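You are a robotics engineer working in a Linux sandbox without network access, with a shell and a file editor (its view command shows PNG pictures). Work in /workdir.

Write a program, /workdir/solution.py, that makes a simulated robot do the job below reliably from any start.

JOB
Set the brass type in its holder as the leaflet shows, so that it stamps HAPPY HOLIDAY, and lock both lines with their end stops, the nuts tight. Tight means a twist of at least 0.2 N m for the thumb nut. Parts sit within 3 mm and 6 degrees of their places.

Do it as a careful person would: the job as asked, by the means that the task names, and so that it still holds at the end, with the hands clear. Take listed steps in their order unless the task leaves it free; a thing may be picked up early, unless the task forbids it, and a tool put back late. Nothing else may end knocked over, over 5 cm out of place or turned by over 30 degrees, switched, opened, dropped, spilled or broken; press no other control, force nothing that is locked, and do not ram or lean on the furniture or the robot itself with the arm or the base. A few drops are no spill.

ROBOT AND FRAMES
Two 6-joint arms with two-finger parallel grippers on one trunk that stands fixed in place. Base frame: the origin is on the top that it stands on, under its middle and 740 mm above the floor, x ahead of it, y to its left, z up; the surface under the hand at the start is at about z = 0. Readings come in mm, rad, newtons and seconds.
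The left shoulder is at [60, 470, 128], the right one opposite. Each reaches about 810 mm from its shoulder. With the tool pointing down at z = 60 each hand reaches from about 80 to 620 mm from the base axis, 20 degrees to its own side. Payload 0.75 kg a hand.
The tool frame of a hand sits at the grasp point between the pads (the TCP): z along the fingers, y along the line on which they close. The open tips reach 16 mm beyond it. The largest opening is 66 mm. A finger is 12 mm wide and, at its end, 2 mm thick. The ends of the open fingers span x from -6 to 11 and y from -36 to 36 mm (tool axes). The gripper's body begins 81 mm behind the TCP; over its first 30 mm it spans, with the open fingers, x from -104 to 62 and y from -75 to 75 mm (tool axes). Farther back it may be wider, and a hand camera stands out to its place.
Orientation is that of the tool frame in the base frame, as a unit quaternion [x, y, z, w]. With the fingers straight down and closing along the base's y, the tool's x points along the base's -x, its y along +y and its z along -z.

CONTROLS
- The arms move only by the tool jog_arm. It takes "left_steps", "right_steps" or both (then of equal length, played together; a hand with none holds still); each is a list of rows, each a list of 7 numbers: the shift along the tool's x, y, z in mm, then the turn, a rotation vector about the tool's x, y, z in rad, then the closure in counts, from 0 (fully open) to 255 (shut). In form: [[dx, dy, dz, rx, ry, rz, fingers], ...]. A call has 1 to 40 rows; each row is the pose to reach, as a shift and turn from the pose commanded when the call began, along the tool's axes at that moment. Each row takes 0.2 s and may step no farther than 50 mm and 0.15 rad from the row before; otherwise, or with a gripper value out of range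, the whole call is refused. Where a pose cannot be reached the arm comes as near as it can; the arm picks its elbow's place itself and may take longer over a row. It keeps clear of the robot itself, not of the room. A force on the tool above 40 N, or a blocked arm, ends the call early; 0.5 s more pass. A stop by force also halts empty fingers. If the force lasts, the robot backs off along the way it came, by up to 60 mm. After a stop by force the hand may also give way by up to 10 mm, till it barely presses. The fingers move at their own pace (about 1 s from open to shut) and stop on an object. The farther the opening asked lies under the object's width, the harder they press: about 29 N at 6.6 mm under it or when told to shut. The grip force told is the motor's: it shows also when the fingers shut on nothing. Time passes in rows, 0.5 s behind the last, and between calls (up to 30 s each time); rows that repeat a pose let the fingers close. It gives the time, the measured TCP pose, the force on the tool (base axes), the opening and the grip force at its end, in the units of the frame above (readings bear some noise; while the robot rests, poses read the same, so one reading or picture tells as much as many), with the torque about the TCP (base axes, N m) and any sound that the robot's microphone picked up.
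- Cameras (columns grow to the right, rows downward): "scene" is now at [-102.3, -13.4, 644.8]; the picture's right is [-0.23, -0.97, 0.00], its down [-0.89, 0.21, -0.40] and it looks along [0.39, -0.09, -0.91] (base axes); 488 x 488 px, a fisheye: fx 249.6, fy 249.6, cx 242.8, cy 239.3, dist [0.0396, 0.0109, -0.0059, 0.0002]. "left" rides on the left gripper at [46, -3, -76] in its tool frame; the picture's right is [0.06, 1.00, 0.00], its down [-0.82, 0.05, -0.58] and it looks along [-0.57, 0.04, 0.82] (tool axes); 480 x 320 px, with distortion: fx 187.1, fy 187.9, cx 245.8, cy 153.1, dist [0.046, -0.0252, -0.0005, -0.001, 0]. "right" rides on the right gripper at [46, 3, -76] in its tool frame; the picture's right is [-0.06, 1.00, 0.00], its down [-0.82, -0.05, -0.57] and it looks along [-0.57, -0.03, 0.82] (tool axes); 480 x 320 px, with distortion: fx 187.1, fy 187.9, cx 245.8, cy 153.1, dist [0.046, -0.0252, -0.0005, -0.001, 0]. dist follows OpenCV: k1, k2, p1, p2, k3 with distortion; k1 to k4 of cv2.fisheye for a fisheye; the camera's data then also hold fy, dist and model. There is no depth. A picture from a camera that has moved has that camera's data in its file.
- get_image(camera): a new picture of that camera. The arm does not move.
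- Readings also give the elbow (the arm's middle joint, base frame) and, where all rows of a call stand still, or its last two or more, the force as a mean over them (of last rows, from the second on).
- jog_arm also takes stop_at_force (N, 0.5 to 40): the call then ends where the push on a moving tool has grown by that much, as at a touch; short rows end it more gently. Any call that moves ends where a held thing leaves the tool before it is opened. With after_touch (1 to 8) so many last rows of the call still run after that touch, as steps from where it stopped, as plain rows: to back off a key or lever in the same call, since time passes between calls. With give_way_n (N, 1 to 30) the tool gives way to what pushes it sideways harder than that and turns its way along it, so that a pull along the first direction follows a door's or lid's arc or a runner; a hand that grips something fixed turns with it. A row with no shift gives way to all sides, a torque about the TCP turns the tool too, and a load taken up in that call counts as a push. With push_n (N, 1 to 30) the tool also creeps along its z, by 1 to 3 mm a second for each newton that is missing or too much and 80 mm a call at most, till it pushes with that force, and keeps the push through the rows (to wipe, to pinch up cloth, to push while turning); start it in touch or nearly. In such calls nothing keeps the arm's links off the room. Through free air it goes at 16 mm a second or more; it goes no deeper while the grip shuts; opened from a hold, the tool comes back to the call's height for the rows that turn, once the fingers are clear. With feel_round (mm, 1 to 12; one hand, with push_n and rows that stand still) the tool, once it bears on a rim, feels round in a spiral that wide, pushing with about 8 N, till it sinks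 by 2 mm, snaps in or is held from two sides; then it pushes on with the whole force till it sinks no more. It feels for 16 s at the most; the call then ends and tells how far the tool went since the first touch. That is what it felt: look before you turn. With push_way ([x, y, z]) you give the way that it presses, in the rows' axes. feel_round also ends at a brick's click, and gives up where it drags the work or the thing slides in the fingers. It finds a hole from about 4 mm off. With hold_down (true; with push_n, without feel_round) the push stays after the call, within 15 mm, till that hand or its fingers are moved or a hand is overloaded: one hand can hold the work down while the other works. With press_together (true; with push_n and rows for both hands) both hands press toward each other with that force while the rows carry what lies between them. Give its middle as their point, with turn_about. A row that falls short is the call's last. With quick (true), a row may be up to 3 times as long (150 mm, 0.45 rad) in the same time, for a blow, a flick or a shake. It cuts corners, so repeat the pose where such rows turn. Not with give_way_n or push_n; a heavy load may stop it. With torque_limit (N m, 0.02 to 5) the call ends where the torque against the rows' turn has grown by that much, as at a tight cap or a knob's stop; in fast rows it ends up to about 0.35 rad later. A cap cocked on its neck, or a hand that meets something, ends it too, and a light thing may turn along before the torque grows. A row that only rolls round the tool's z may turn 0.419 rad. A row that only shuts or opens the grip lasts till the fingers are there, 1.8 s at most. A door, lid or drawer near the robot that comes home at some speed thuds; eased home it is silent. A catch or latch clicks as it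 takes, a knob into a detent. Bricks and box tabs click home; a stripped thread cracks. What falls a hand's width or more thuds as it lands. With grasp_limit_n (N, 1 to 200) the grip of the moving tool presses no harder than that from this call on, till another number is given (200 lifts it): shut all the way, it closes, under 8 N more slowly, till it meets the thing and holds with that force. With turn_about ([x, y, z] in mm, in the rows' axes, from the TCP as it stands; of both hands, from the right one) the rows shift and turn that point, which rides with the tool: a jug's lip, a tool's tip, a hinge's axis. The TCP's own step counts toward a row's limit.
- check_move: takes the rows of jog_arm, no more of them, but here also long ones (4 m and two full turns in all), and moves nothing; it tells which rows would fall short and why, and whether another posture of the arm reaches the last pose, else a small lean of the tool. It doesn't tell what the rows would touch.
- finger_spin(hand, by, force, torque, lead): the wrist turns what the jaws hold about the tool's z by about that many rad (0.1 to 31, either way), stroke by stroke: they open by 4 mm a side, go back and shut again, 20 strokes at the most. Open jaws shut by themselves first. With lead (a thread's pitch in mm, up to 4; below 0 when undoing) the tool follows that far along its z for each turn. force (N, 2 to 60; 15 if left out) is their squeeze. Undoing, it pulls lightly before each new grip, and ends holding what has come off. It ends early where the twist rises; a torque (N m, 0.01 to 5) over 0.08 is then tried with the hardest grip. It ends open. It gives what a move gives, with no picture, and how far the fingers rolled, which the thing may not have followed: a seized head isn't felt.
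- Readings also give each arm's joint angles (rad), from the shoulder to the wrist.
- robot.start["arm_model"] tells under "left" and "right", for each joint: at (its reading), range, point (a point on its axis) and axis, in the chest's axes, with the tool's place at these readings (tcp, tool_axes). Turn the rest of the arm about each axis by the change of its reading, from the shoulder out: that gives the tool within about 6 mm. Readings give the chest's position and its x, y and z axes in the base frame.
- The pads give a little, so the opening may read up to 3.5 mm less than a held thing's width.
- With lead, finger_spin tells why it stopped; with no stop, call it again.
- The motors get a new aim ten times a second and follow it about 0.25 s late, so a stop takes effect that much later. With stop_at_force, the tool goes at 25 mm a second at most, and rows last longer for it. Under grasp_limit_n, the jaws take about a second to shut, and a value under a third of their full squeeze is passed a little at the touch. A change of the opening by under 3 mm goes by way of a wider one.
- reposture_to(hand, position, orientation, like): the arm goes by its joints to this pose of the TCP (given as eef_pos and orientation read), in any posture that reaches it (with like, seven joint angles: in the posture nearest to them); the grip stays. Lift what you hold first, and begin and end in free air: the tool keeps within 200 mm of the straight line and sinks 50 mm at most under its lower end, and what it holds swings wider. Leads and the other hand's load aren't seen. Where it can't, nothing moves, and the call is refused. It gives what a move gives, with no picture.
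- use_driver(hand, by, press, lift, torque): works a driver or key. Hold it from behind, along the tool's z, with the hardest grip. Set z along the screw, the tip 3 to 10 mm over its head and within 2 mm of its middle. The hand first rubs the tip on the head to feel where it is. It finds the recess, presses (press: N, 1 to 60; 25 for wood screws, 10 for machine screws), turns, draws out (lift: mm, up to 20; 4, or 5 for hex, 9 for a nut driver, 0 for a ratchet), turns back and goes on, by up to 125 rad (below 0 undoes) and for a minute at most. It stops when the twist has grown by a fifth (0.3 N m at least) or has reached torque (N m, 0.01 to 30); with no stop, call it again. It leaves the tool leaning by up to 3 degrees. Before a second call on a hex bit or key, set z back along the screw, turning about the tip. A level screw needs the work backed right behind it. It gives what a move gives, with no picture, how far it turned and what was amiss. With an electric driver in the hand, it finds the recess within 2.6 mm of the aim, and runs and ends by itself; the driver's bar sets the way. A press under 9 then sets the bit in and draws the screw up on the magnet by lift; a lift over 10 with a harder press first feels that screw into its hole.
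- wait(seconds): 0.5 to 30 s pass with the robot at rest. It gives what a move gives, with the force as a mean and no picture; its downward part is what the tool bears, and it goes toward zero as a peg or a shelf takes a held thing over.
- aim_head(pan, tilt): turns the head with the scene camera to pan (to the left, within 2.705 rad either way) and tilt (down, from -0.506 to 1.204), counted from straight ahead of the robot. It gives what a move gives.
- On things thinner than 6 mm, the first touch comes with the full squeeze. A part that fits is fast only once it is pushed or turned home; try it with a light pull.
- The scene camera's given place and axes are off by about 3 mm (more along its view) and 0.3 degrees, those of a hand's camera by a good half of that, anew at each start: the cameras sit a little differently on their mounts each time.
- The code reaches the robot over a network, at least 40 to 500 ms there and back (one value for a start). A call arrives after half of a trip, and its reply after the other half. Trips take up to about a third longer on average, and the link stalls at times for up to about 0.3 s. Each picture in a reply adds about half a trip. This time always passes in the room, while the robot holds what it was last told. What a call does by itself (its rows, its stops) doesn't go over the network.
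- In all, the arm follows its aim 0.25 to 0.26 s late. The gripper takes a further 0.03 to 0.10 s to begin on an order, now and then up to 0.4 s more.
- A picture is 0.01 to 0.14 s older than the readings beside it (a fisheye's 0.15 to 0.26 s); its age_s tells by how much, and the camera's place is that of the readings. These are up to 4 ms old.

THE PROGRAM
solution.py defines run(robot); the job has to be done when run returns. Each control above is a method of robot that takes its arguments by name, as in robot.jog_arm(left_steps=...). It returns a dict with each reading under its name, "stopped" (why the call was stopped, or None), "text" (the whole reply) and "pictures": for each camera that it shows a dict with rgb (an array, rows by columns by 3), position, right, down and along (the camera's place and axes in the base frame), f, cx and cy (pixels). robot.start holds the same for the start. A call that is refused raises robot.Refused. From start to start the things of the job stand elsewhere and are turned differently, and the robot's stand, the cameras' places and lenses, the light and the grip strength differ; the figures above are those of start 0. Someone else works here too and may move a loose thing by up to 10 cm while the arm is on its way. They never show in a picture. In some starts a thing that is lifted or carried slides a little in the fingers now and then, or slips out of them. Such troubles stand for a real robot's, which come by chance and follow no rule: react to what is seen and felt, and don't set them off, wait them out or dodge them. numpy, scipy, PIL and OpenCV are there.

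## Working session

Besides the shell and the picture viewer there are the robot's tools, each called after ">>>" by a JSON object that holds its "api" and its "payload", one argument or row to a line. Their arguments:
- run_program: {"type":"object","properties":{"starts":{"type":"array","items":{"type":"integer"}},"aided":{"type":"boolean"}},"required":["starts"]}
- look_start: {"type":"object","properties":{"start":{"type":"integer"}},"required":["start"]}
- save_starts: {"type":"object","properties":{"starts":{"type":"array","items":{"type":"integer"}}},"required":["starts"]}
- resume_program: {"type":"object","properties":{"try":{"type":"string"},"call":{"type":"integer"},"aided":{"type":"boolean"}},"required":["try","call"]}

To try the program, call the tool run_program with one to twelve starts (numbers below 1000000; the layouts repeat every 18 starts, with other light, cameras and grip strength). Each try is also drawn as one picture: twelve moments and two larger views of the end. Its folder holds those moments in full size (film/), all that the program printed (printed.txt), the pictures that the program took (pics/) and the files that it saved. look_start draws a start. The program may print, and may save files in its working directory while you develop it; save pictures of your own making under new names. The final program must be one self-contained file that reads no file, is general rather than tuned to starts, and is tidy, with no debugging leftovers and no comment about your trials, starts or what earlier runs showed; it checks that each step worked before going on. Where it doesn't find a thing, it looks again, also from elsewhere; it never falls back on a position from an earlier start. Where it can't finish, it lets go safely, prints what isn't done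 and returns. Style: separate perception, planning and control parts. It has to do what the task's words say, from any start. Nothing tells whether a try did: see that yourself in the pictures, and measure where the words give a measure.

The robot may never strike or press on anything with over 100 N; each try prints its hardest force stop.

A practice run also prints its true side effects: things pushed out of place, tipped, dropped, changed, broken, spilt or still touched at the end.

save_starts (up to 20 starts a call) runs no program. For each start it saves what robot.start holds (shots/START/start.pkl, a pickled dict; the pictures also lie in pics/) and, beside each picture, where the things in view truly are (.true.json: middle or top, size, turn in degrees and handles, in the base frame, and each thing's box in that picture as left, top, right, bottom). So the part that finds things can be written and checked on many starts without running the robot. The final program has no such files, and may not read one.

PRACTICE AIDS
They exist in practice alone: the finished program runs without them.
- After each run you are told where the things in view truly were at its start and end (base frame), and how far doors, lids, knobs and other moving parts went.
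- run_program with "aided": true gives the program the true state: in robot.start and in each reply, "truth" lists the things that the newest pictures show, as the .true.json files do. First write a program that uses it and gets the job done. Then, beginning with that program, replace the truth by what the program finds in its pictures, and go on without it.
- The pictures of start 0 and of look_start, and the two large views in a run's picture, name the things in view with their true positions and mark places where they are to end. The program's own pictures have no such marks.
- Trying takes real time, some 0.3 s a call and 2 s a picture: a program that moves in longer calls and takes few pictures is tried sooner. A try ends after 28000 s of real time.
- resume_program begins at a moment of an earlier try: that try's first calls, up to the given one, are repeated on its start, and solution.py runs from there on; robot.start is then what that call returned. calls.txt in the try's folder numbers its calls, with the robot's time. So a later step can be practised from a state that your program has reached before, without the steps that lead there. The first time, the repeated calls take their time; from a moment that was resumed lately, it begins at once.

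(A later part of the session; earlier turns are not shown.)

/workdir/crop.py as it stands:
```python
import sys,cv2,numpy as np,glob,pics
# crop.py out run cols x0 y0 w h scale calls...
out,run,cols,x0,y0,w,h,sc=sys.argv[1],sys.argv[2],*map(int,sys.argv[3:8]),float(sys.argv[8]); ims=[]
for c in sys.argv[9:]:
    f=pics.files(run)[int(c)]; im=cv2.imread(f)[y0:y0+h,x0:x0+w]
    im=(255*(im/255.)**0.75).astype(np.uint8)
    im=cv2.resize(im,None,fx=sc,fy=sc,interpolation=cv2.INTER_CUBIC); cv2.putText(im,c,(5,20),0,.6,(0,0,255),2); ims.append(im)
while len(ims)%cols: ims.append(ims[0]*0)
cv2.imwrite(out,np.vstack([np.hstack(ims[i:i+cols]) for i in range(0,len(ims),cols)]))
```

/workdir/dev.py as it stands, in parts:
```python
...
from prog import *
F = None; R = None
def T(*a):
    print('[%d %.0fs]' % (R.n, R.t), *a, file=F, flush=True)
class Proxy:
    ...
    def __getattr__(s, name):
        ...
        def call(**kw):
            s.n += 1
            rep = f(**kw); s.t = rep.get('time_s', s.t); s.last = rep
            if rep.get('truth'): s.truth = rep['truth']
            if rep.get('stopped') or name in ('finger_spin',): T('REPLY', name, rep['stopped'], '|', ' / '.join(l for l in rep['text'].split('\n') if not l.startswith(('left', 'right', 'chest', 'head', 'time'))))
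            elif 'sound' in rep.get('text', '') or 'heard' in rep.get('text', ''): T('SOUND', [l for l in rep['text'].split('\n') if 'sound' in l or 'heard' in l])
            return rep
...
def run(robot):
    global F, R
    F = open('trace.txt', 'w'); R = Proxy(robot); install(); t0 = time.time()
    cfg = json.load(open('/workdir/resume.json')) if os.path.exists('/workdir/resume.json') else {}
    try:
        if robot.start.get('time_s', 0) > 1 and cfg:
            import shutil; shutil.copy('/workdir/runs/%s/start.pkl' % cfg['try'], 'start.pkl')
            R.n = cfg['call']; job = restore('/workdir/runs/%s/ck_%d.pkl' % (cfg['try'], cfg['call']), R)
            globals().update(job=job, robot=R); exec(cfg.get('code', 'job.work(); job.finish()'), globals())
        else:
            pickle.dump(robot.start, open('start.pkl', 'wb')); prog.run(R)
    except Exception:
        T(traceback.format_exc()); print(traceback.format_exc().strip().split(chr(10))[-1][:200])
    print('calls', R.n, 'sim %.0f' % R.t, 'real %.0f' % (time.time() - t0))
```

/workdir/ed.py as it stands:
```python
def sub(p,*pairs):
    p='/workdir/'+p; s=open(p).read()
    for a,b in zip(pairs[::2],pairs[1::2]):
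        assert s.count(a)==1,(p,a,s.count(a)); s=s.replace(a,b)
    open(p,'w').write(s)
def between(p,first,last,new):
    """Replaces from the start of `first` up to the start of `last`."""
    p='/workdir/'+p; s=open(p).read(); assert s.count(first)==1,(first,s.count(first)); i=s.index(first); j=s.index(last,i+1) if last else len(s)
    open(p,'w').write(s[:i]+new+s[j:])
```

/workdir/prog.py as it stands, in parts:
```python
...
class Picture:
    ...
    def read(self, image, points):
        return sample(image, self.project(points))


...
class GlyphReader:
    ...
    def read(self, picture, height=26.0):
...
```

>>> {"api": "run_program", "payload": {
  "starts": [0,1,2,3,4,5,7,12],
  "aided": true
}}

```text
start 0: the program ran to its end; ended at 15467 s after 3516 calls; force stops 0; side effects: ft star1 on the floor; picture: runs/014_start0/film.png
truly, at the start (base frame, mm): brass star type middle [408.0, -264.0, 12.0], turned -48.0 degrees; brass type letter h middle [292.0, 277.0, 17.0], turned -44.0 degrees; brass type letter a middle [207.0, -121.0, 17.0], turned -91.0 degrees; brass type letter p middle [259.0, 367.0, 17.0], turned -12.0 degrees; brass type letter p middle [370.0, 155.0, 12.0], turned -92.0 degrees; brass type letter y middle [206.0, -217.0, 17.0], turned -91.0 degrees; brass star type middle [207.0, 469.0, 12.0], turned 166.0 degrees; brass type letter h middle [132.0, 325.0, 12.0], turned 146.0 degrees; brass type letter o middle [368.0, -116.0, 12.0], turned 147.0 degrees; brass type letter l middle [371.0, 74.0, 12.0], turned -29.0 degrees; brass type letter i middle [20.0, -237.0, 12.0], turned 15.0 degrees; brass type letter d middle [143.0, 19.0, 12.0], turned -94.0 degrees; brass type letter a middle [263.0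, -122.0, 17.0], turned -91.0 degrees; brass type letter y middle [262.0, -218.0, 17.0], turned -91.0 degrees; end stop middle [-48.0, 94.0, 5.0], turned 48.0 degrees; end stop middle [-53.0, -105.0, 5.0], turned 21.0 degrees
truly, at the end (base frame, mm): brass type letter h middle [245.0, -5.0, 24.0], turned -90.0 degrees; brass type letter a middle [245.0, 12.0, 24.0], turned -90.0 degrees; brass type letter p middle [245.0, 29.0, 24.0], turned -90.0 degrees; brass type letter p middle [245.0, 44.0, 24.0], turned -90.0 degrees; brass type letter y middle [245.0, 60.0, 24.0], turned -90.0 degrees; brass star type middle [245.0, -21.0, 24.0], turned 90.0 degrees; brass type letter h middle [132.0, 325.0, 12.0], turned 146.0 degrees; brass type letter o middle [368.0, -116.0, 12.0], turned 147.0 degrees; brass type letter l middle [371.0, 74.0, 12.0], turned -29.0 degrees; brass type letter i middle [20.0, -237.0, 12.0], turned 15.0 degrees; brass type letter d middle [143.0, 19.0, 12.0], turned -94.0 degrees; brass type letter a middle [263.0, -122.0, 17.0], turned -91.0 degrees; brass type letter y middle [262.0, -218.0, 17.0], turned -91.0 degrees; end stop middle [-48.0, 94.0, 5.0], turned 48.0 degrees; end stop middle [-53.0, -105.0, 5.0], turned 21.0 degrees; thumb nut middle [30.0, 132.0, 6.0], turned -88.0 degrees
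Setback: no route for the right hand
Setback: no way to bring * to its place
Setback: no way to bring * to its place
Setback: no way to bring * to its place
Setback: no way to bring * to its place
Setback: no way to bring * to its place
Setback: no way to bring * to its place
Setback: no way to bring * to its place
Setback: no way to bring * to its place
Setback: no way to bring * to its place
Setback: no way to bring * to its place
Setback: no way to bring * to its place
Setback: no way to bring * to its place
Setback: no way to bring * to its place
Not done: *, H, O, L, I, D, A, Y, stop, stop, nut, nut
calls 3516 sim 15467 real 14460

start 1: the program ran to its end; ended at 4519 s after 1219 calls; force stops 0; side effects: none; picture: runs/014_start1/film.png
truly, at the start (base frame, mm): brass star type middle [453.0, 134.0, 12.0], turned -134.0 degrees; brass type letter h middle [401.0, 322.0, 17.0], turned 77.0 degrees; brass type letter a middle [354.0, -91.0, 17.0], turned -89.0 degrees; brass type letter p middle [176.0, 355.0, 12.0], turned 103.0 degrees; brass type letter p middle [124.0, 138.0, 12.0], turned -97.0 degrees; brass type letter y middle [355.0, -187.0, 17.0], turned -89.0 degrees; brass star type middle [247.0, 444.0, 12.0], turned -2.0 degrees; brass type letter h middle [329.0, 433.0, 17.0], turned -89.0 degrees; brass type letter o middle [583.0, -217.0, 12.0], turned 146.0 degrees; brass type letter l middle [292.0, 168.0, 12.0], turned 43.0 degrees; brass type letter i middle [168.0, -67.0, 12.0], turned -23.0 degrees; brass type letter d middle [452.0, 349.0, 12.0], turned 159.0 degrees; brass type letter a middle [410.0, -90.0, 17.0], turned -89.0 degrees; brass type letter y middle [411.0, -186.0, 17.0], turned -89.0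 degrees; end stop middle [155.0, 201.0, 5.0], turned -114.0 degrees; end stop middle [250.0, -6.0, 5.0], turned -126.0 degrees
truly, at the end (base frame, mm): brass type letter h middle [345.0, 31.0, 24.0], turned 90.0 degrees; brass type letter a middle [447.0, 13.0, 9.0], turned -89.0 degrees; brass type letter y middle [355.0, -187.0, 17.0], turned -89.0 degrees; brass type letter h middle [395.0, 45.0, 24.0], turned 90.0 degrees; brass type letter o middle [345.0, 48.0, 24.0], turned 90.0 degrees; brass type letter d middle [569.0, 338.0, 9.0], turned -95.0 degrees; brass type letter a middle [395.0, 62.0, 24.0], turned -90.0 degrees; brass type letter y middle [395.0, 109.0, 24.0], turned -90.0 degrees; end stop middle [155.0, 201.0, 5.0], turned -114.0 degrees; end stop middle [250.0, -6.0, 5.0], turned -126.0 degrees; thumb nut middle [201.0, 96.0, 6.0], turned -100.0 degrees; thumb nut middle [109.0, 84.0, 6.0], turned -175.0 degrees
Setback: the left arm stopped: stopped in row 8 (left hand): the held thing left the tool; the commanded pose is now the measured one
Setback: the left arm stopped: stopped in row 11 (left hand): the held thing left the tool; the commanded pose is now the measured one
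Setback: the left arm stopped: stopped in row 12 (left hand): the held thing left the tool; the commanded pose is now the measured one
Setback: no way to bring D to its place
Setback: no way to bring D to its place
Setback: it found no way there; nothing moved
Setback: it found no way there; nothing moved
Setback: it found no way there; nothing moved
Setback: it found no way there; nothing moved
Setback: it found no way there; nothing moved
Setback: it found no way there; nothing moved
Setback: it found no way there; nothing moved
Setback: it found no way there; nothing moved
Setback: it found no way there; nothing moved
Setback: it found no way there; nothing moved
Setback: it found no way there; nothing moved
Setback: it found no way there; nothing moved
Setback: it found no way there; nothing moved
Setback: it found no way there; nothing moved
Setback: it found no way there; nothing moved
Setback: it found no way there; nothing moved
Setback: it found no way there; nothing moved
Setback: it found no way there; nothing moved
Setback: it found no way there; nothing moved
Setback: it found no way there; nothing moved
Refused: it found no way there; nothing moved
calls 1219 sim 4514 real 4040

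start 2: the program ran to its end; ended at 16057 s after 3659 calls; force stops 0; side effects: none; picture: runs/014_start2/film.png
truly, at the start (base frame, mm): brass star type middle [446.0, -57.0, 12.0], turned 169.0 degrees; brass type letter h middle [392.0, 231.0, 17.0], turned -79.0 degrees; brass type letter a middle [328.0, -184.0, 17.0], turned -90.0 degrees; brass type letter p middle [221.0, 199.0, 12.0], turned 69.0 degrees; brass type letter p middle [492.0, 70.0, 12.0], turned -154.0 degrees; brass type letter y middle [328.0, -280.0, 17.0], turned -90.0 degrees; brass star type middle [482.0, 272.0, 12.0], turned -129.0 degrees; brass type letter h middle [323.0, 307.0, 17.0], turned 42.0 degrees; brass type letter o middle [495.0, -156.0, 12.0], turned -44.0 degrees; brass type letter l middle [440.0, 286.0, 12.0], turned -133.0 degrees; brass type letter i middle [182.0, -220.0, 12.0], turned -160.0 degrees; brass type letter d middle [290.0, 54.0, 12.0], turned -44.0 degrees; brass type letter a middle [384.0, -184.0, 17.0], turned -90.0 degrees; brass type letter y middle [395.0, -271.0, 17.0], turned 125.0 degrees; end stop middle [145.0, 127.0, 5.0], turned -119.0 degrees; end stop middle [271.0, -68.0, 5.0], turned -97.0 degrees
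truly, at the end (base frame, mm): brass type letter h middle [345.0, -69.0, 24.0], turned -90.0 degrees; brass type letter a middle [395.0, -38.0, 24.0], turned -90.0 degrees; brass type letter p middle [395.0, -21.0, 24.0], turned -90.0 degrees; brass type letter p middle [395.0, -6.0, 24.0], turned -90.0 degrees; brass type letter y middle [328.0, -280.0, 17.0], turned -90.0 degrees; brass star type middle [395.0, 25.0, 24.0], turned 90.0 degrees; brass type letter h middle [395.0, -55.0, 24.0], turned -90.0 degrees; brass type letter o middle [345.0, -52.0, 24.0], turned 90.0 degrees; brass type letter l middle [345.0, -36.0, 24.0], turned -90.0 degrees; brass type letter i middle [223.0, -316.0, 5.0], turned -6.0 degrees; brass type letter d middle [290.0, 54.0, 12.0], turned -44.0 degrees; brass type letter a middle [384.0, -184.0, 17.0], turned -90.0 degrees; brass type letter y middle [395.0, 9.0, 24.0], turned -90.0 degrees; end stop middle [145.0, 127.0, 5.0], turned -119.0 degrees; end stop middle [271.0, -68.0, 5.0], turned -97.0 degrees; thumb nut middle [209.0, 95.0, 6.0], turned -65.0 degrees
Setback: the right arm stopped: stopped in row 10 (right hand): the held thing left the tool; the commanded pose is now the measured one
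Setback: no way to bring I to its place
Setback: no way to bring I to its place
Setback: no way to bring I to its place
Setback: no way to bring I to its place
Setback: no way to bring I to its place
Setback: no way to bring I to its place
Setback: no way to bring I to its place
Setback: no way to bring I to its place
Setback: no way to bring I to its place
Setback: no way to bring I to its place
Setback: no way to bring I to its place
Not done: I, D, A, Y, stop, stop, nut, nut
calls 3659 sim 16057 real 15250

start 3: the program ran to its end; ended at 2894 s after 1085 calls; force stops 0; side effects: none; picture: runs/014_start3/film.png
truly, at the start (base frame, mm): brass star type middle [459.0, 19.0, 12.0], turned -2.0 degrees; brass type letter h middle [399.0, 212.0, 12.0], turned 74.0 degrees; brass type letter a middle [94.0, -18.0, 12.0], turned -5.0 degrees; brass type letter p middle [198.0, 261.0, 12.0], turned -17.0 degrees; brass type letter p middle [449.0, 371.0, 12.0], turned 69.0 degrees; brass type letter y middle [203.0, -38.0, 12.0], turned 25.0 degrees; brass star type middle [393.0, 542.0, 12.0], turned -87.0 degrees; brass type letter h middle [277.0, 412.0, 17.0], turned -91.0 degrees; brass type letter o middle [319.0, -302.0, 12.0], turned -149.0 degrees; brass type letter l middle [411.0, 86.0, 12.0], turned -72.0 degrees; brass type letter i middle [198.0, -174.0, 12.0], turned 56.0 degrees; brass type letter d middle [471.0, 247.0, 12.0], turned 93.0 degrees; brass type letter a middle [348.0, -93.0, 17.0], turned -90.0 degrees; brass type letter y middle [348.0, -189.0, 17.0], turned -90.0 degrees; end stop middle [182.0, 66.0, 5.0], turned -161.0 degrees; end stop middle [215.0, 10.0, 5.0], turned -171.0 degrees
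truly, at the end (base frame, mm): brass star type middle [345.0, 125.0, 24.0], turned -90.0 degrees; brass type letter h middle [295.0, 31.0, 24.0], turned 90.0 degrees; brass type letter a middle [295.0, 107.0, 24.0], turned -90.0 degrees; brass type letter p middle [345.0, 79.0, 24.0], turned -90.0 degrees; brass type letter p middle [345.0, 94.0, 24.0], turned -90.0 degrees; brass type letter y middle [345.0, 109.0, 24.0], turned -90.0 degrees; brass type letter o middle [295.0, 48.0, 24.0], turned 90.0 degrees; brass type letter d middle [295.0, 90.0, 24.0], turned -90.0 degrees; brass type letter a middle [345.0, 62.0, 24.0], turned -90.0 degrees; brass type letter y middle [295.0, 124.0, 24.0], turned -90.0 degrees; end stop middle [294.0, 170.0, 17.0], turned -90.0 degrees; end stop middle [345.0, 169.0, 17.0], turned 90.0 degrees; thumb nut middle [345.0, 169.0, 28.0], turned -133.0 degrees; thumb nut middle [295.0, 169.0, 28.0], turned -176.0 degrees; type tray middle [303.0, 340.0, 5.0], turned -91.0 degrees; shallow cream box middle [210.0, -1030.0, 18.0], turned -90.0 degrees
Setback: something is in the right hand's way
Setback: something is in the right hand's way
Setback: no way to bring Y to its place
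Setback: no way to bring stop to its place
Setback: stop is not between the fingers as it should be
Setback: stop is not between the fingers as it should be
Setback: stop is not between the fingers as it should be
Setback: nut is not between the fingers as it should be
Not done: stop, stop
calls 1085 sim 2894 real 3199

start 4: the program ran to its end; ended at 5440 s after 1422 calls; force stops 0; side effects: none; picture: runs/014_start4/film.png
truly, at the start (base frame, mm): brass star type middle [434.0, 103.0, 12.0], turned 145.0 degrees; brass type letter h middle [372.0, 403.0, 17.0], turned -99.0 degrees; brass type letter a middle [359.0, -34.0, 17.0], turned -113.0 degrees; brass type letter p middle [94.0, 293.0, 12.0], turned 157.0 degrees; brass type letter p middle [470.0, 148.0, 12.0], turned 168.0 degrees; brass type letter y middle [322.0, -122.0, 17.0], turned -113.0 degrees; brass star type middle [333.0, 597.0, 12.0], turned 6.0 degrees; brass type letter h middle [331.0, 507.0, 17.0], turned -99.0 degrees; brass type letter o middle [436.0, -173.0, 9.0], turned 155.0 degrees; brass type letter l middle [439.0, 253.0, 12.0], turned 18.0 degrees; brass type letter i middle [235.0, 102.0, 12.0], turned -144.0 degrees; brass type letter d middle [154.0, 326.0, 12.0], turned 95.0 degrees; brass type letter a middle [411.0, -55.0, 17.0], turned -113.0 degrees; brass type letter y middle [373.0, -144.0, 17.0], turned -113.0 degrees; end stop middle [234.0, 278.0, 5.0], turned -87.0 degrees; end stop middle [172.0, 158.0, 5.0], turned -63.0 degrees
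truly, at the end (base frame, mm): brass star type middle [345.0, 175.0, 24.0], turned 90.0 degrees; brass type letter h middle [295.0, 81.0, 24.0], turned -90.0 degrees; brass type letter a middle [345.0, 112.0, 24.0], turned -90.0 degrees; brass type letter p middle [345.0, 129.0, 24.0], turned -90.0 degrees; brass type letter p middle [345.0, 144.0, 24.0], turned -90.0 degrees; brass type letter y middle [345.0, 159.0, 24.0], turned -90.0 degrees; brass star type middle [345.0, 79.0, 24.0], turned -90.0 degrees; brass type letter h middle [345.0, 95.0, 24.0], turned 90.0 degrees; brass type letter o middle [436.0, -173.0, 9.0], turned 155.0 degrees; brass type letter l middle [439.0, 253.0, 12.0], turned 18.0 degrees; brass type letter i middle [235.0, 102.0, 12.0], turned -144.0 degrees; brass type letter d middle [154.0, 326.0, 12.0], turned 95.0 degrees; brass type letter a middle [411.0, -55.0, 17.0], turned -113.0 degrees; brass type letter y middle [373.0, -144.0, 17.0], turned -113.0 degrees; end stop middle [234.0, 278.0, 5.0], turned -87.0 degrees; end stop middle [172.0, 158.0, 5.0], turned -63.0 degrees
Setback: Y is not between the fingers as it should be
Setback: no way to bring O to its place
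Setback: no way to bring O to its place
Setback: no way to bring O to its place
Setback: no way to bring O to its place
Setback: it found no way there; nothing moved
Setback: it found no way there; nothing moved
Setback: it found no way there; nothing moved
Setback: it found no way there; nothing moved
Setback: it found no way there; nothing moved
Setback: it found no way there; nothing moved
Setback: it found no way there; nothing moved
Setback: it found no way there; nothing moved
Setback: it found no way there; nothing moved
Setback: it found no way there; nothing moved
Setback: it found no way there; nothing moved
Setback: it found no way there; nothing moved
Setback: it found no way there; nothing moved
Setback: it found no way there; nothing moved
Setback: it found no way there; nothing moved
Setback: it found no way there; nothing moved
Setback: it found no way there; nothing moved
Setback: it found no way there; nothing moved
Setback: it found no way there; nothing moved
Setback: it found no way there; nothing moved
Refused: it found no way there; nothing moved
calls 1422 sim 5435 real 5101

start 5: the program ran to its end; ended at 2865 s after 1009 calls; force stops 0; side effects: none; picture: runs/014_start5/film.png
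truly, at the start (base frame, mm): brass star type middle [378.0, -48.0, 12.0], turned 47.0 degrees; brass type letter h middle [378.0, 397.0, 17.0], turned 146.0 degrees; brass type letter a middle [272.0, -20.0, 17.0], turned -91.0 degrees; brass type letter p middle [349.0, 591.0, 12.0], turned -15.0 degrees; brass type letter p middle [119.0, 175.0, 12.0], turned 171.0 degrees; brass type letter y middle [270.0, -116.0, 17.0], turned -91.0 degrees; brass star type middle [117.0, 280.0, 12.0], turned -46.0 degrees; brass type letter h middle [310.0, 499.0, 17.0], turned -91.0 degrees; brass type letter o middle [415.0, 5.0, 12.0], turned -49.0 degrees; brass type letter l middle [296.0, 357.0, 17.0], turned 90.0 degrees; brass type letter i middle [223.0, -226.0, 12.0], turned 76.0 degrees; brass type letter d middle [234.0, 257.0, 12.0], turned -129.0 degrees; brass type letter a middle [328.0, -21.0, 17.0], turned -91.0 degrees; brass type letter y middle [326.0, -117.0, 17.0], turned -91.0 degrees; end stop middle [207.0, 132.0, 5.0], turned 16.0 degrees; end stop middle [180.0, -1.0, 5.0], turned 98.0 degrees
truly, at the end (base frame, mm): brass star type middle [345.0, 175.0, 24.0], turned 90.0 degrees; brass type letter h middle [345.0, 95.0, 24.0], turned 90.0 degrees; brass type letter a middle [345.0, 112.0, 24.0], turned -90.0 degrees; brass type letter p middle [345.0, 128.0, 24.0], turned -90.0 degrees; brass type letter p middle [345.0, 143.0, 24.0], turned -90.0 degrees; brass type letter y middle [345.0, 159.0, 24.0], turned -90.0 degrees; brass type letter h middle [295.0, 80.0, 24.0], turned -90.0 degrees; brass type letter o middle [295.0, 98.0, 24.0], turned -90.0 degrees; brass type letter l middle [295.0, 114.0, 24.0], turned -90.0 degrees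; brass type letter i middle [295.0, 126.0, 24.0], turned 90.0 degrees; brass type letter d middle [295.0, 139.0, 24.0], turned -90.0 degrees; brass type letter a middle [295.0, 157.0, 24.0], turned -90.0 degrees; brass type letter y middle [295.0, 174.0, 24.0], turned -90.0 degrees; end stop middle [295.0, 219.0, 17.0], turned -90.0 degrees; end stop middle [345.0, 220.0, 17.0], turned 89.0 degrees; thumb nut middle [345.0, 219.0, 28.0], turned -69.0 degrees
Setback: stop is not between the fingers as it should be
Setback: stop is not between the fingers as it should be
Setback: stop is not between the fingers as it should be
Setback: stop is not between the fingers as it should be
Setback: no way to bring stop to its place
Setback: nut is not between the fingers as it should be
Not done: stop, stop
calls 1009 sim 2865 real 2933

start 7: the program ran to its end; ended at 1537 s after 481 calls; force stops 0; side effects: none; picture: runs/014_start7/film.png
truly, at the start (base frame, mm): brass star type middle [447.0, 13.0, 12.0], turned 132.0 degrees; brass type letter h middle [469.0, 66.0, 12.0], turned -101.0 degrees; brass type letter a middle [252.0, -140.0, 12.0], turned 138.0 degrees; brass type letter p middle [203.0, 468.0, 12.0], turned 103.0 degrees; brass type letter p middle [468.0, 187.0, 12.0], turned -172.0 degrees; brass type letter y middle [352.0, -219.0, 17.0], turned -91.0 degrees; brass star type middle [403.0, 546.0, 12.0], turned 126.0 degrees; brass type letter h middle [382.0, 448.0, 17.0], turned -109.0 degrees; brass type letter o middle [489.0, -127.0, 12.0], turned -31.0 degrees; brass type letter l middle [238.0, 142.0, 12.0], turned 96.0 degrees; brass type letter i middle [301.0, 32.0, 12.0], turned 5.0 degrees; brass type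 letter d middle [275.0, 253.0, 12.0], turned 111.0 degrees; brass type letter a middle [409.0, -124.0, 17.0], turned -91.0 degrees; brass type letter y middle [408.0, -220.0, 17.0], turned -91.0 degrees; end stop middle [288.0, 111.0, 5.0], turned -99.0 degrees; end stop middle [201.0, -32.0, 5.0], turned -110.0 degrees
truly, at the end (base frame, mm): brass star type middle [447.0, 13.0, 12.0], turned 132.0 degrees; brass type letter h middle [469.0, 66.0, 12.0], turned -101.0 degrees; brass type letter a middle [395.0, 62.0, 24.0], turned -90.0 degrees; brass type letter p middle [203.0, 468.0, 12.0], turned 103.0 degrees; brass type letter p middle [395.0, 79.0, 24.0], turned -90.0 degrees; brass type letter y middle [352.0, -219.0, 17.0], turned -91.0 degrees; brass star type middle [395.0, 29.0, 24.0], turned 90.0 degrees; brass type letter h middle [395.0, 45.0, 24.0], turned 90.0 degrees; brass type letter o middle [489.0, -127.0, 12.0], turned -31.0 degrees; brass type letter l middle [238.0, 142.0, 12.0], turned 96.0 degrees; brass type letter i middle [301.0, 32.0, 12.0], turned 5.0 degrees; brass type letter d middle [275.0, 253.0, 12.0], turned 111.0 degrees; brass type letter a middle [409.0, -124.0, 17.0], turned -91.0 degrees; brass type letter y middle [408.0, -220.0, 17.0], turned -91.0 degrees; end stop middle [288.0, 111.0, 5.0], turned -99.0 degrees; end stop middle [201.0, -32.0, 5.0], turned -110.0 degrees
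Setback: the left arm stopped: out of reach
Setback: the left arm stopped: out of reach
Setback: the left arm stopped: out of reach
Setback: the left arm stopped: out of reach
Setback: the left arm stopped: out of reach
Setback: the left arm stopped: out of reach
Setback: the left arm stopped: out of reach
Setback: the left arm stopped: out of reach
Setback: the left arm stopped: out of reach
Setback: the left arm stopped: out of reach
Setback: the left arm stopped: out of reach
Setback: the left arm stopped: out of reach
Setback: the left arm stopped: out of reach
Setback: the left arm stopped: out of reach
Not done: P, Y, *, H, O, L, I, D, A, Y, stop, stop, nut, nut
calls 481 sim 1537 real 1443

start 12: the program ran to its end; ended at 2556 s after 1040 calls; force stops 0; side effects: none; picture: runs/014_start12/film.png
truly, at the start (base frame, mm): brass star type middle [443.0, -244.0, 12.0], turned -123.0 degrees; brass type letter h middle [333.0, 350.0, 17.0], turned -85.0 degrees; brass type letter a middle [340.0, -91.0, 17.0], turned -94.0 degrees; brass type letter p middle [177.0, 311.0, 12.0], turned -2.0 degrees; brass type letter p middle [526.0, 307.0, 12.0], turned -169.0 degrees; brass type letter y middle [334.0, -186.0, 17.0], turned -94.0 degrees; brass star type middle [407.0, 471.0, 12.0], turned 22.0 degrees; brass type letter h middle [269.0, 441.0, 17.0], turned -85.0 degrees; brass type letter o middle [518.0, -101.0, 12.0], turned -9.0 degrees; brass type letter l middle [108.0, 186.0, 12.0], turned 180.0 degrees; brass type letter i middle [379.0, -341.0, 12.0], turned -78.0 degrees; brass type letter d middle [204.0, 141.0, 12.0], turned -124.0 degrees; brass type letter a middle [488.0, -159.0, 12.0], turned -112.0 degrees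; brass type letter y middle [390.0, -190.0, 17.0], turned -94.0 degrees; end stop middle [224.0, 64.0, 5.0], turned -160.0 degrees; end stop middle [127.0, -83.0, 5.0], turned 139.0 degrees
truly, at the end (base frame, mm): brass star type middle [395.0, 125.0, 24.0], turned -90.0 degrees; brass type letter h middle [395.0, 45.0, 24.0], turned -90.0 degrees; brass type letter a middle [395.0, 62.0, 24.0], turned -90.0 degrees; brass type letter p middle [395.0, 79.0, 24.0], turned -90.0 degrees; brass type letter p middle [395.0, 94.0, 24.0], turned -90.0 degrees; brass type letter y middle [395.0, 109.0, 24.0], turned -90.0 degrees; brass type letter h middle [345.0, 31.0, 24.0], turned -90.0 degrees; brass type letter i middle [345.0, 76.0, 24.0], turned -90.0 degrees; brass type letter d middle [345.0, 90.0, 24.0], turned -90.0 degrees; brass type letter a middle [345.0, 107.0, 24.0], turned -90.0 degrees; brass type letter y middle [345.0, 124.0, 24.0], turned -90.0 degrees; end stop middle [396.0, 169.0, 17.0], turned 90.0 degrees; end stop middle [345.0, 170.0, 17.0], turned 90.0 degrees; thumb nut middle [395.0, 169.0, 28.0], turned -129.0 degrees; thumb nut middle [345.0, 169.0, 28.0], turned 123.0 degrees; type tray middle [303.0, 371.0, 5.0], turned -85.0 degrees
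Setback: something is in the left hand's way
Setback: the left arm stopped: stopped in row 8 (left hand): the held thing left the tool; the commanded pose is now the measured one
Setback: nut is not between the fingers as it should be
Not done: stop, stop
calls 1040 sim 2556 real 2629
```

```bash
cd /workdir
python3 - <<'E'
from ed import *
sub('dev.py',"            s.n += 1\n","            if time.time() - T0 > CAP: raise SystemExit('dev time cap')\n            s.n += 1\n","F = None; R = None\n","F = None; R = None; T0 = time.time(); CAP = float(open('/workdir/cap.txt').read())\n","    except Exception:","    except BaseException:")
E
echo 2700 > cap.txt
for s in 3 5 12; do echo "== $s"; grep -E "checkpoint|MISHAP|REPLAN|ASIDE|SURVEY|EXAMINE" runs/014_start$s/trace.txt | sed -E 's/=== checkpoint//; s/\[([0-9]+) ([0-9]+)s\]/\1:/' | cut -c1-110 | tr '\n' ';'; echo; done
```

```text
== 3
87: SURVEY parts **AADEHHILNOPPYYnnss unexplained [('stop', array([135., 582.])), ('stop', array([ 139., -593.;87:  0 *;112:  1 H;134:  2 A;148: ASIDE;158:  2 A;180:  3 P;201:  4 P;204:   REPLAN;204:  4 P;233:  5 Y;254:  6 *;279:  7 H;307:  8 O;329: MISHAP something is in the right hand's way;329:  afresh;329: ASIDE;354:  8 O;377: MISHAP something is in the right hand's way;377:  afresh;377: ASIDE;402:  8 O;426:  9 L;452:  10 I;477:  10 I;506:  11 D;532:  12 A;550:  12 A;569:  13 Y;569: MISHAP no way to bring Y to its place;569:  afresh;586:  13 Y;605:  13 Y;632:  14 stop;632: MISHAP no way to bring stop to its place;632:  afresh;658:  14 stop;669: ASIDE;679:  14 stop;708:  15 stop;718: MISHAP stop is not between the fingers as it should be;718:  afresh;754:  15 stop;768: MISHAP stop is not between the fingers as it should be;768:  afresh;804:  15 stop;813: MISHAP stop is not between the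 fingers as it should be;813:  afresh;836:  15 stop;851: ASIDE;862:  15 stop;888:  16 nut;961:  17 nut;972: MISHAP nut is not between the fingers as it should be;972:  afresh;989:  17 nut;1067:  finish;
== 5
73: MISHAP the right arm stopped: out of reach;75: MISHAP the right arm stopped: out of reach;82: MISHAP the left arm stopped: out of reach;86: MISHAP the left arm stopped: out of reach;89: MISHAP the left arm stopped: out of reach;94: SURVEY parts **AADEHHILNOPPYYnnss unexplained [('stop', array([ 142., -587.])), ('stop', array([133., 594.;94:  0 *;115:  1 H;140:  2 A;163:  3 P;187:  4 P;210:  5 Y;233:  6 *;257:  6 *;286:  7 H;289:   REPLAN;289:  7 H;292: EXAMINE [344.53  76.23  38.     1.57] [];319:  8 O;344:  9 L;369:  10 I;387:  10 I;415:  11 D;444:  12 A;469:  13 Y;503:  14 stop;524:  15 stop;535: MISHAP stop is not between the fingers as it should be;535:  afresh;555: MISHAP the right arm stopped: out of reach;558: MISHAP the right arm stopped: out of reach;561: MISHAP the right arm stopped: out of reach;566: MISHAP the left arm stopped: out of reach;568: MISHAP the left arm stopped: out of reach;570: MISHAP the left arm stopped: out of reach;577:  15 stop;586: MISHAP stop is not between the fingers as it should be;586:  afresh;607: MISHAP the right arm stopped: out of reach;609: MISHAP the right arm stopped: out of reach;616: MISHAP the left arm stopped: out of reach;620: MISHAP the left arm stopped: out of reach;623: MISHAP the left arm stopped: out of reach;640:  15 stop;649: MISHAP stop is not between the fingers as it should be;649:  afresh;669: MISHAP the right arm stopped: out of reach;672: MISHAP the right arm stopped: out of reach;675: MISHAP the right arm stopped: out of reach;688:  15 stop;695: MISHAP the right arm stopped: out of reach;698: MISHAP the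 right arm stopped: out of reach;701: MISHAP the right arm stopped: out of reach;723: MISHAP stop is not between the fingers as it should be;723:  afresh;745:  15 stop;761:  15 stop;761: MISHAP no way to bring stop to its place;761:  afresh;778:  15 stop;801:  16 nut;882:  17 nut;897: MISHAP nut is not between the fingers as it should be;897:  afresh;913:  17 nut;992:  finish;
== 12
76: SURVEY parts **AADEHHILNOPPYYnnss unexplained [('stop', array([ 144., -602.]))];76:  0 *;97: MISHAP something is in the left hand's way;97:  afresh;97: ASIDE;116:  0 *;145:  1 H;169:  2 A;199:  3 P;222:  4 P;248:  5 Y;269:  5 Y;295:  6 *;315:  6 *;342:  7 H;366:  8 O;391:  8 O;418:  9 L;441:  10 I;462:  10 I;493:  11 D;516:  12 A;539:  12 A;572:  13 Y;594:  13 Y;606: MISHAP the left arm stopped: stopped in row 8 (left hand): the held thing left the tool; the commanded po;606:  afresh;629:  13 Y;666:  14 stop;678: ASIDE;688:  14 stop;701: ASIDE;711:  14 stop;734:  15 stop;758: ASIDE;768:  15 stop;795:  16 nut;808: MISHAP nut is not between the fingers as it should be;808:  afresh;822:  16 nut;919:  17 nut;921:   REPLAN;921:  17 nut;923: EXAMINE [348.44  92.02  38.    -1.57] [];1021:  finish;
```

```bash
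cd /workdir; cat runs/014_start*/trace.txt | grep -E "  mark (stop|nut)" | sed -E 's/array//g; s/ +/ /g; s/\[([0-9]+) [0-9]+s\]/\1/; s/mark //' | tr '\n' ';' | cut -c1-5000; echo; python3 crop.py v/a.png 014_start3 4 150 30 200 180 1.9 $(grep -E "  mark (stop|nut) " runs/014_start3/trace.txt | sed -E 's/\[([0-9]+).*/\1/' | head -16)
```

```text
676 stop 0.73 (([-0.02, 0.63]), '0.0');678 stop 0.95 (([-0.64, -0.49]), '0.0');699 stop 0.84 (([0.68, 0.3 ]), '0.0');701 stop 0.93 (([-1.32, -0.18]), '-0.0');719 stop 0.86 (([0.67, 0.32]), '-0.0');721 stop 0.93 (([-0.47, -0.11]), '0.0');734 stop-set 0.72 (([-0.97, -0.25]), '-0.5');745 stop 0.79 (([-1.06, 0.1 ]), '0.0');747 stop 0.93 (([-0.01, 0.08]), '0.0');758 stop 0.96 (([-1.19, 0.06]), '0.0');779 stop 0.90 (([-0.14, 0.4 ]), '0.0');781 stop 0.94 (([ 0.05, -0.23]), '0.0');795 stop-set 0.71 (([-0.14, 0.15]), '0.1');807 nut 0.65 None;834 nut 0.85 (([0.17, 0.67]), '0.0');836 nut 0.83 (([-0.15, -0.19]), '0.0');919 nut 0.91 (([-0.27, -0.61]), '0.0');932 nut 0.79 (([-0.97, -0.24]), '0.0');934 nut 0.86 (([-0.16, 0.09]), '0.0');1021 nut 0.92 (([ 0.46, -0.82]), '0.0');1029 stop-set 0.32 None;1029 stop-set 0.15 None;1029 nut 0.94 (([ 0.16, -0.72]), '-0.0');1029 nut 0.91 (([ 0.18, -0.42]), '-0.0');1031 stop-set 0.30 None;1031 stop-set 0.06 None;1034 stop-set 0.15 None;1034 stop-set 0.08 None;1036 stop-set 0.36 None;1039 stop-set 0.39 None;667 stop 0.83 (([0.36, 0.07]), '-0.0');669 stop 0.93 (([-1.81, -0.32]), '0.0');691 stop 0.80 (([-1.21, -0.03]), '-0.0');694 stop 0.92 (([ 0.03, -0.16]), '0.0');708 stop-set 0.71 (([-1.05, -0.68]), '-0.9');717 stop 0.56 None;767 stop 0.51 None;812 stop 0.45 None;849 stop 0.72 (([-0.34, -0. ]), '-0.0');851 stop 0.70 (([0.79, 0.17]), '-0.0');874 stop 0.80 (([-0.92, -0.22]), '0.0');877 stop 0.93 (([0.12, 0.1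 ]), '0.0');888 stop-set 0.72 (([-0.95, -0.9 ]), '-0.5');896 nut 0.87 (([-0.23, 0.04]), '0.0');898 nut 0.84 (([ 0.39, -0.13]), '0.0');961 nut 0.92 (([-0.19, -0.44]), '-0.0');971 nut 0.47 None;1000 nut 0.82 (([-0.04, 0.07]), '-0.0');1003 nut 0.87 (([-0.24, -0.49]), '0.0');1067 nut 0.91 (([-0.1, -0.2]), '-0.0');1073 stop-set 0.12 None;1073 nut 0.94 (([ 0.27, -0.6 ]), '-0.0');1075 stop-set 0.37 None;1075 stop-set 0.10 None;1075 nut 0.84 (([-0.09, 0.4 ]), '-0.0');1078 stop-set 0.36 None;1078 stop-set 0.28 None;1081 stop-set 0.35 None;1084 stop-set 0.38 None;513 stop 0.83 (([ 0.3 , -0.63]), '0.0');515 stop 0.87 (([-0.21, 0.06]), '-0.0');524 stop-set 0.65 (([-2.06, -0.7 ]), '-0.9');534 stop 0.68 None;585 stop 0.55 None;648 stop 0.70 None;722 stop 0.53 None;752 stop 0.70 (([ 0.29, -0.44]), '-0.0');787 stop 0.87 (([ 0.19, -0.07]), '-0.0');789 stop 0.88 (([-0.17, -0.44]), '-0.0');801 stop-set 0.68 (([-1.57, -0.76]), '-0.7');810 nut 0.83 (([-0. , -0.5]), '0.0');812 nut 0.85 (([ 0.17, -0.38]), '-0.0');882 nut 0.87 (([-0.55, -0.35]), '-0.0');896 nut 0.44 None;925 nut 0.80 (([-0.08, -0.57]), '0.0');927 nut 0.84 (([0.22, 0.51]), '-0.0');992 nut 0.85 (([-0.49, 0. ]), '0.0');998 stop-set 0.33 None;998 stop-set 0.14 None;998 nut 0.91 (([ 0.13, -0.49]), '0.0');998 nut 0.88 (([-0. , -0.09]), '0.0');1000 stop-set 0.30 None;1000 stop-set 0.08 None;1003 stop-set 0.18 None;1003 stop-set 0.09 None;1005 stop-set 0.35 None;1008 stop-set 0.37 None;
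```

View /workdir/v/a.png

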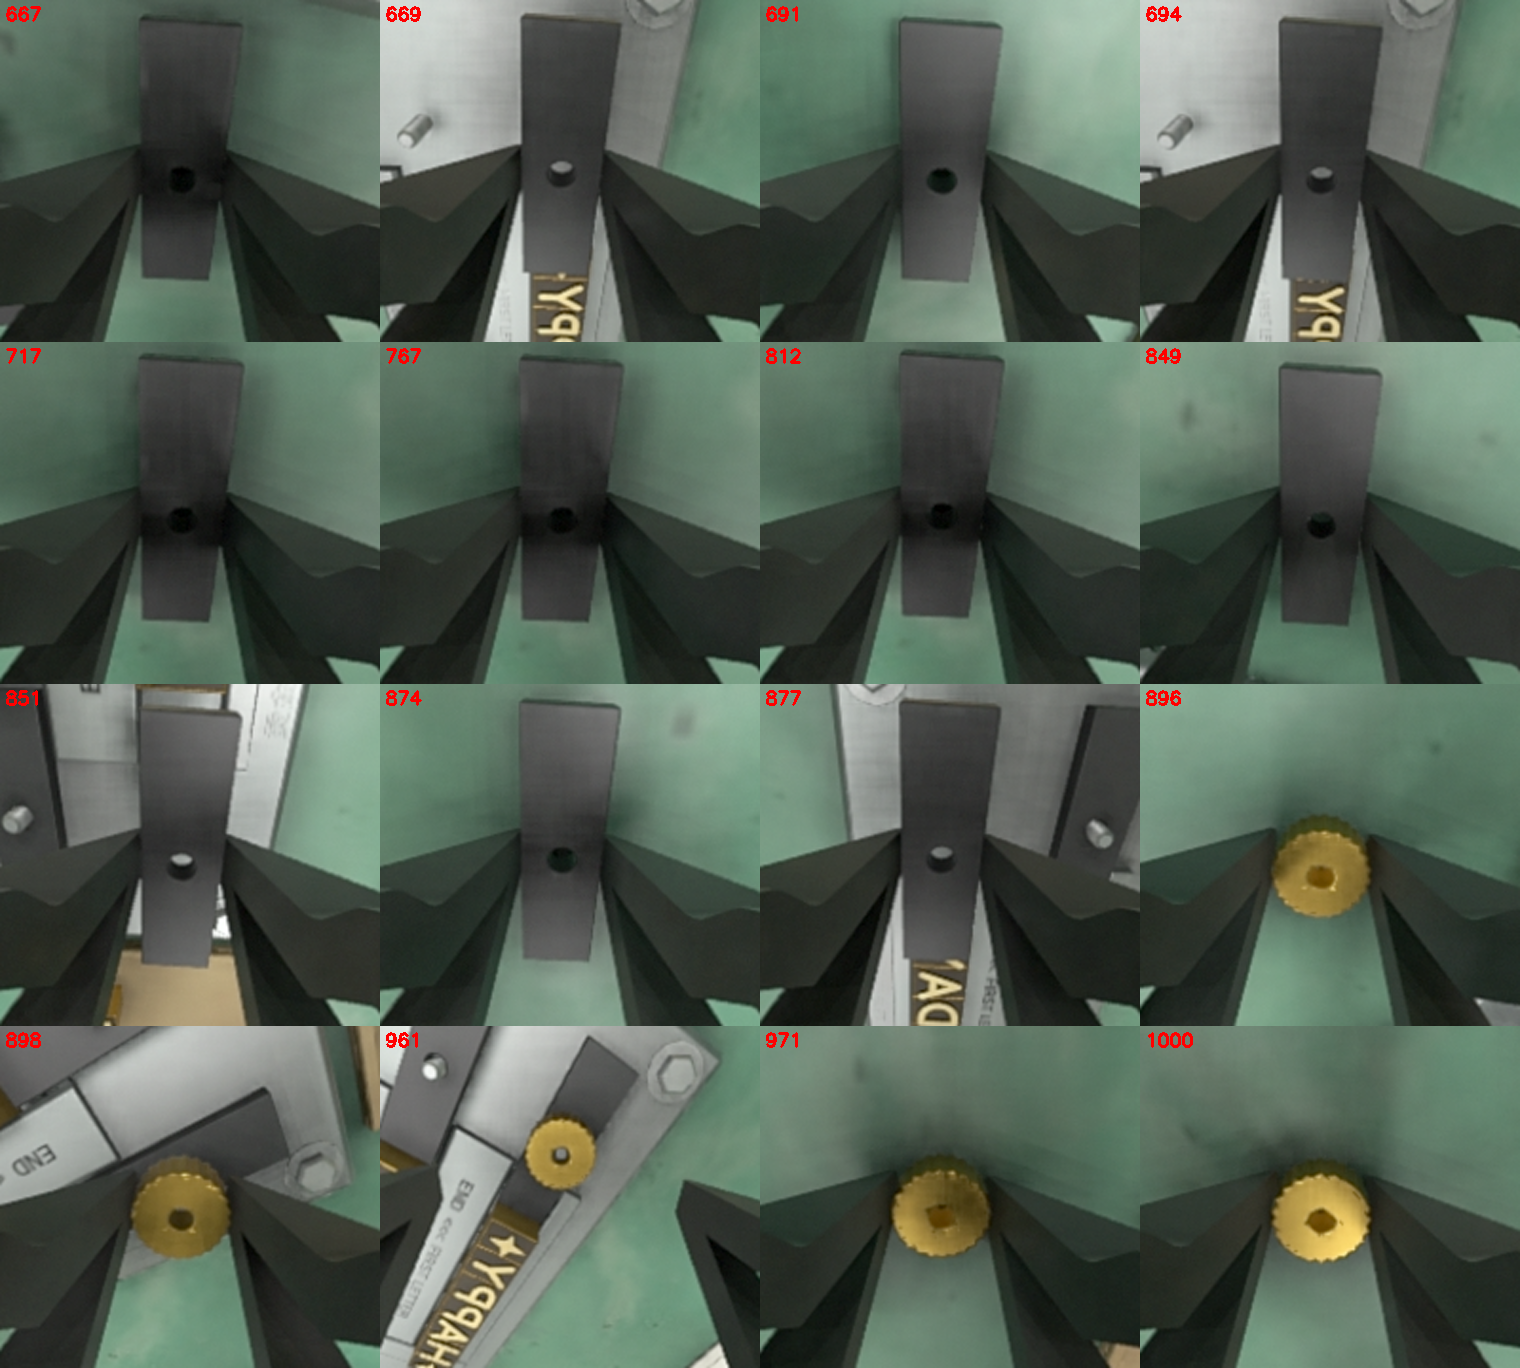

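```bash
cd /workdir; cat > st1.py <<'E'
import re,sys,glob,numpy as np
np.set_printoptions(suppress=True,linewidth=200,precision=2)
num=lambda s:[float(x) for x in re.findall(r'-?\d+\.?\d*(?:e-?\d+)?',s)]
for run in sorted(glob.glob('runs/%s_*'%sys.argv[1])):
    L=open(run+'/trace.txt').read().split('\n'); ref=[];sl=[];st=[];ins=[];state=None;ns=[]
    for l in L:
        b=l.split('] ',1)[-1]
        if b.startswith('pick'): state='ref'
        if b.startswith('  mark') and len(b.split()[1])==1:
            v=num(b.split('array')[1])[:3] if 'array' in b else [np.nan]*3
            if state=='ref': ref.append(v); state='slid'
            elif state=='slid': sl.append(v)
            elif state=='set': st.append(v); state=None
        if b.startswith('  inserted'):
            state='set' if 'None' not in b else None; ins.append(np.nan if 'None' in b else num(b)[0])
        if b.startswith('  settle'): ns.append(num(b)[-1])
        if 'checkpoint' in b: state=None
    if not ref: continue
    ref,sl,st=map(np.array,(ref,sl,st))
    print(run[5:],'ref mean',np.nanmean(ref,0)[:2],'sd',np.nanstd(ref,0)[:2],'settle calls',np.bincount(np.int32(ns)))
    print('  slid x',sl[:,0].round(1)); print('  inserted',np.round(ins,1)); print('  set x',st[:,0].round(1),'y',np.abs(st[:,1]).max())
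E
python3 st1.py 014
```

```text
014_start0 ref mean [ 0.1  -0.19] sd [0.5  0.45] settle calls [11  1  2  1  2  0  3]
  slid x [-0.   0.   0.  -0.6  0.  -0. ]
  inserted [-1.3 -0.3 -0.   1.6  0.4  1. ]
  set x [-0.  -0.3  0.5 -0.3 -0.6  0. ] y 0.64
014_start1 ref mean [-0.17  0.07] sd [0.52 0.22] settle calls [15 10  8  4  3  2  5]
  slid x [-0.1 -0.1 -1.6  0.  -0.   0.1 -0.   0.  -0.1 -0.   0.1 -0. ]
  inserted [-1.4 -1.   nan  1.8  0.9 -0.2  1.2 -0.6 -1.2  0.1 -0.5  1.1]
  set x [0.5 0.  0.4 0.3 1.  0.2 0.  0.7 0.5 0.4 0.4] y 0.53
014_start12 ref mean [-0.02 -0.01] sd [0.38 0.54] settle calls [23 32 17  7  6  3 11]
  slid x [-0.1 -0.  -0.1  0.   0.  -0.2  0.   0.  -0.1  0.  -0.2  0.  -0.   0.   0. ]
  inserted [-0.5 -0.9  0.4 -0.7 -0.4  0.8  1.  -0.8  0.6 -0.   0.2  0.   0.5  0.9  nan  nan -0.2  nan -0.1  1.2  1.7]
  set x [ 0.1  0.   0.   0.5  0.5  0.2 -0.3  0.5  0.5  0.2  0.5  0.5  1.   1.3] y 0.58
014_start2 ref mean [-0.03 -0.24] sd [0.49 0.6 ] settle calls [7 6 7 4 3 1 8]
  slid x [ 0.   0.   0.  -0.  -0.2  0.   0.  -0.   0.  -0.2]
  inserted [ 0.1 -0.8 -0.3 -0.6 -0.3  0.8 -0.7 -1.   0.4 -1.1]
  set x [ 0.7  0.1  0.2  0.5  0.3  0.4 -0.   0.6  0.6  0.6] y 0.86
014_start3 ref mean [-0.07 -0.05] sd [0.43 0.31] settle calls [33 26 10  6 10  4  5]
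  slid x [-0.1 -0.1 -1.2 -0.1 -0.  -0.1 -0.1  0.   0.  -0.  -0.  -0.  -0.  -0.   0.   0.  -0. ]
  inserted [-0.2  0.1  nan  0.  -0.1 -0.3  0.2 -0.3  0.1 -0.7 -0.3 -0.6  0.4 -0.2 -0.5  nan  0.1  nan -0.7  1.4  0.4]
  set x [ 0.4 -0.   0.   0.5  0.4  0.4 -0.3  0.2  0.7  0.6 -0.   0.6  0.9  1.1] y 0.79
014_start4 ref mean [-0.18  0.21] sd [0.45 0.2 ] settle calls [8 6 2 2 3 1 6]
  slid x [-0.1 -0.1  0.  -0.1  0.  -0.2 -0.  -0.1]
  inserted [-0.9 -0.4 -0.3 -0.7 -0.1 -1.   0.1 -0.4]
  set x [ 0.6 -0.2  0.2  0.2  0.3  0.5 -0.2  0.5] y 0.67
014_start5 ref mean [ 0.07 -0.39] sd [0.33 0.26] settle calls [24 24 16  8  2  3  9]
  slid x [-0.1 -0.   0.  -0.  -0.1 -0.   0.   0.  -0.   0.  -0.  -0.  -0.  -0.1]
  inserted [-0.4 -0.1 -0.2 -0.6 -0.5  0.1 -0.3 -0.  -0.1  0.2  0.2  0.2  0.1 -0.3 -0.6 -0.2  0.2  0.7]
  set x [ 0.4  0.2  0.1  0.5  0.5  0.4 -0.   1.   0.4  0.7  0.6  0.8  1.   0.9] y 0.67
014_start7 ref mean [ 0.   -0.24] sd [0.12 0.13] settle calls [19  1  1  0  2  1  2]
  slid x [ 0.1 -0.  -0.  -0.1]
  inserted [-0.1 -0.3  0.4 -0.4]
  set x [-0.  -0.3  0.2 -0.2] y 0.24
```

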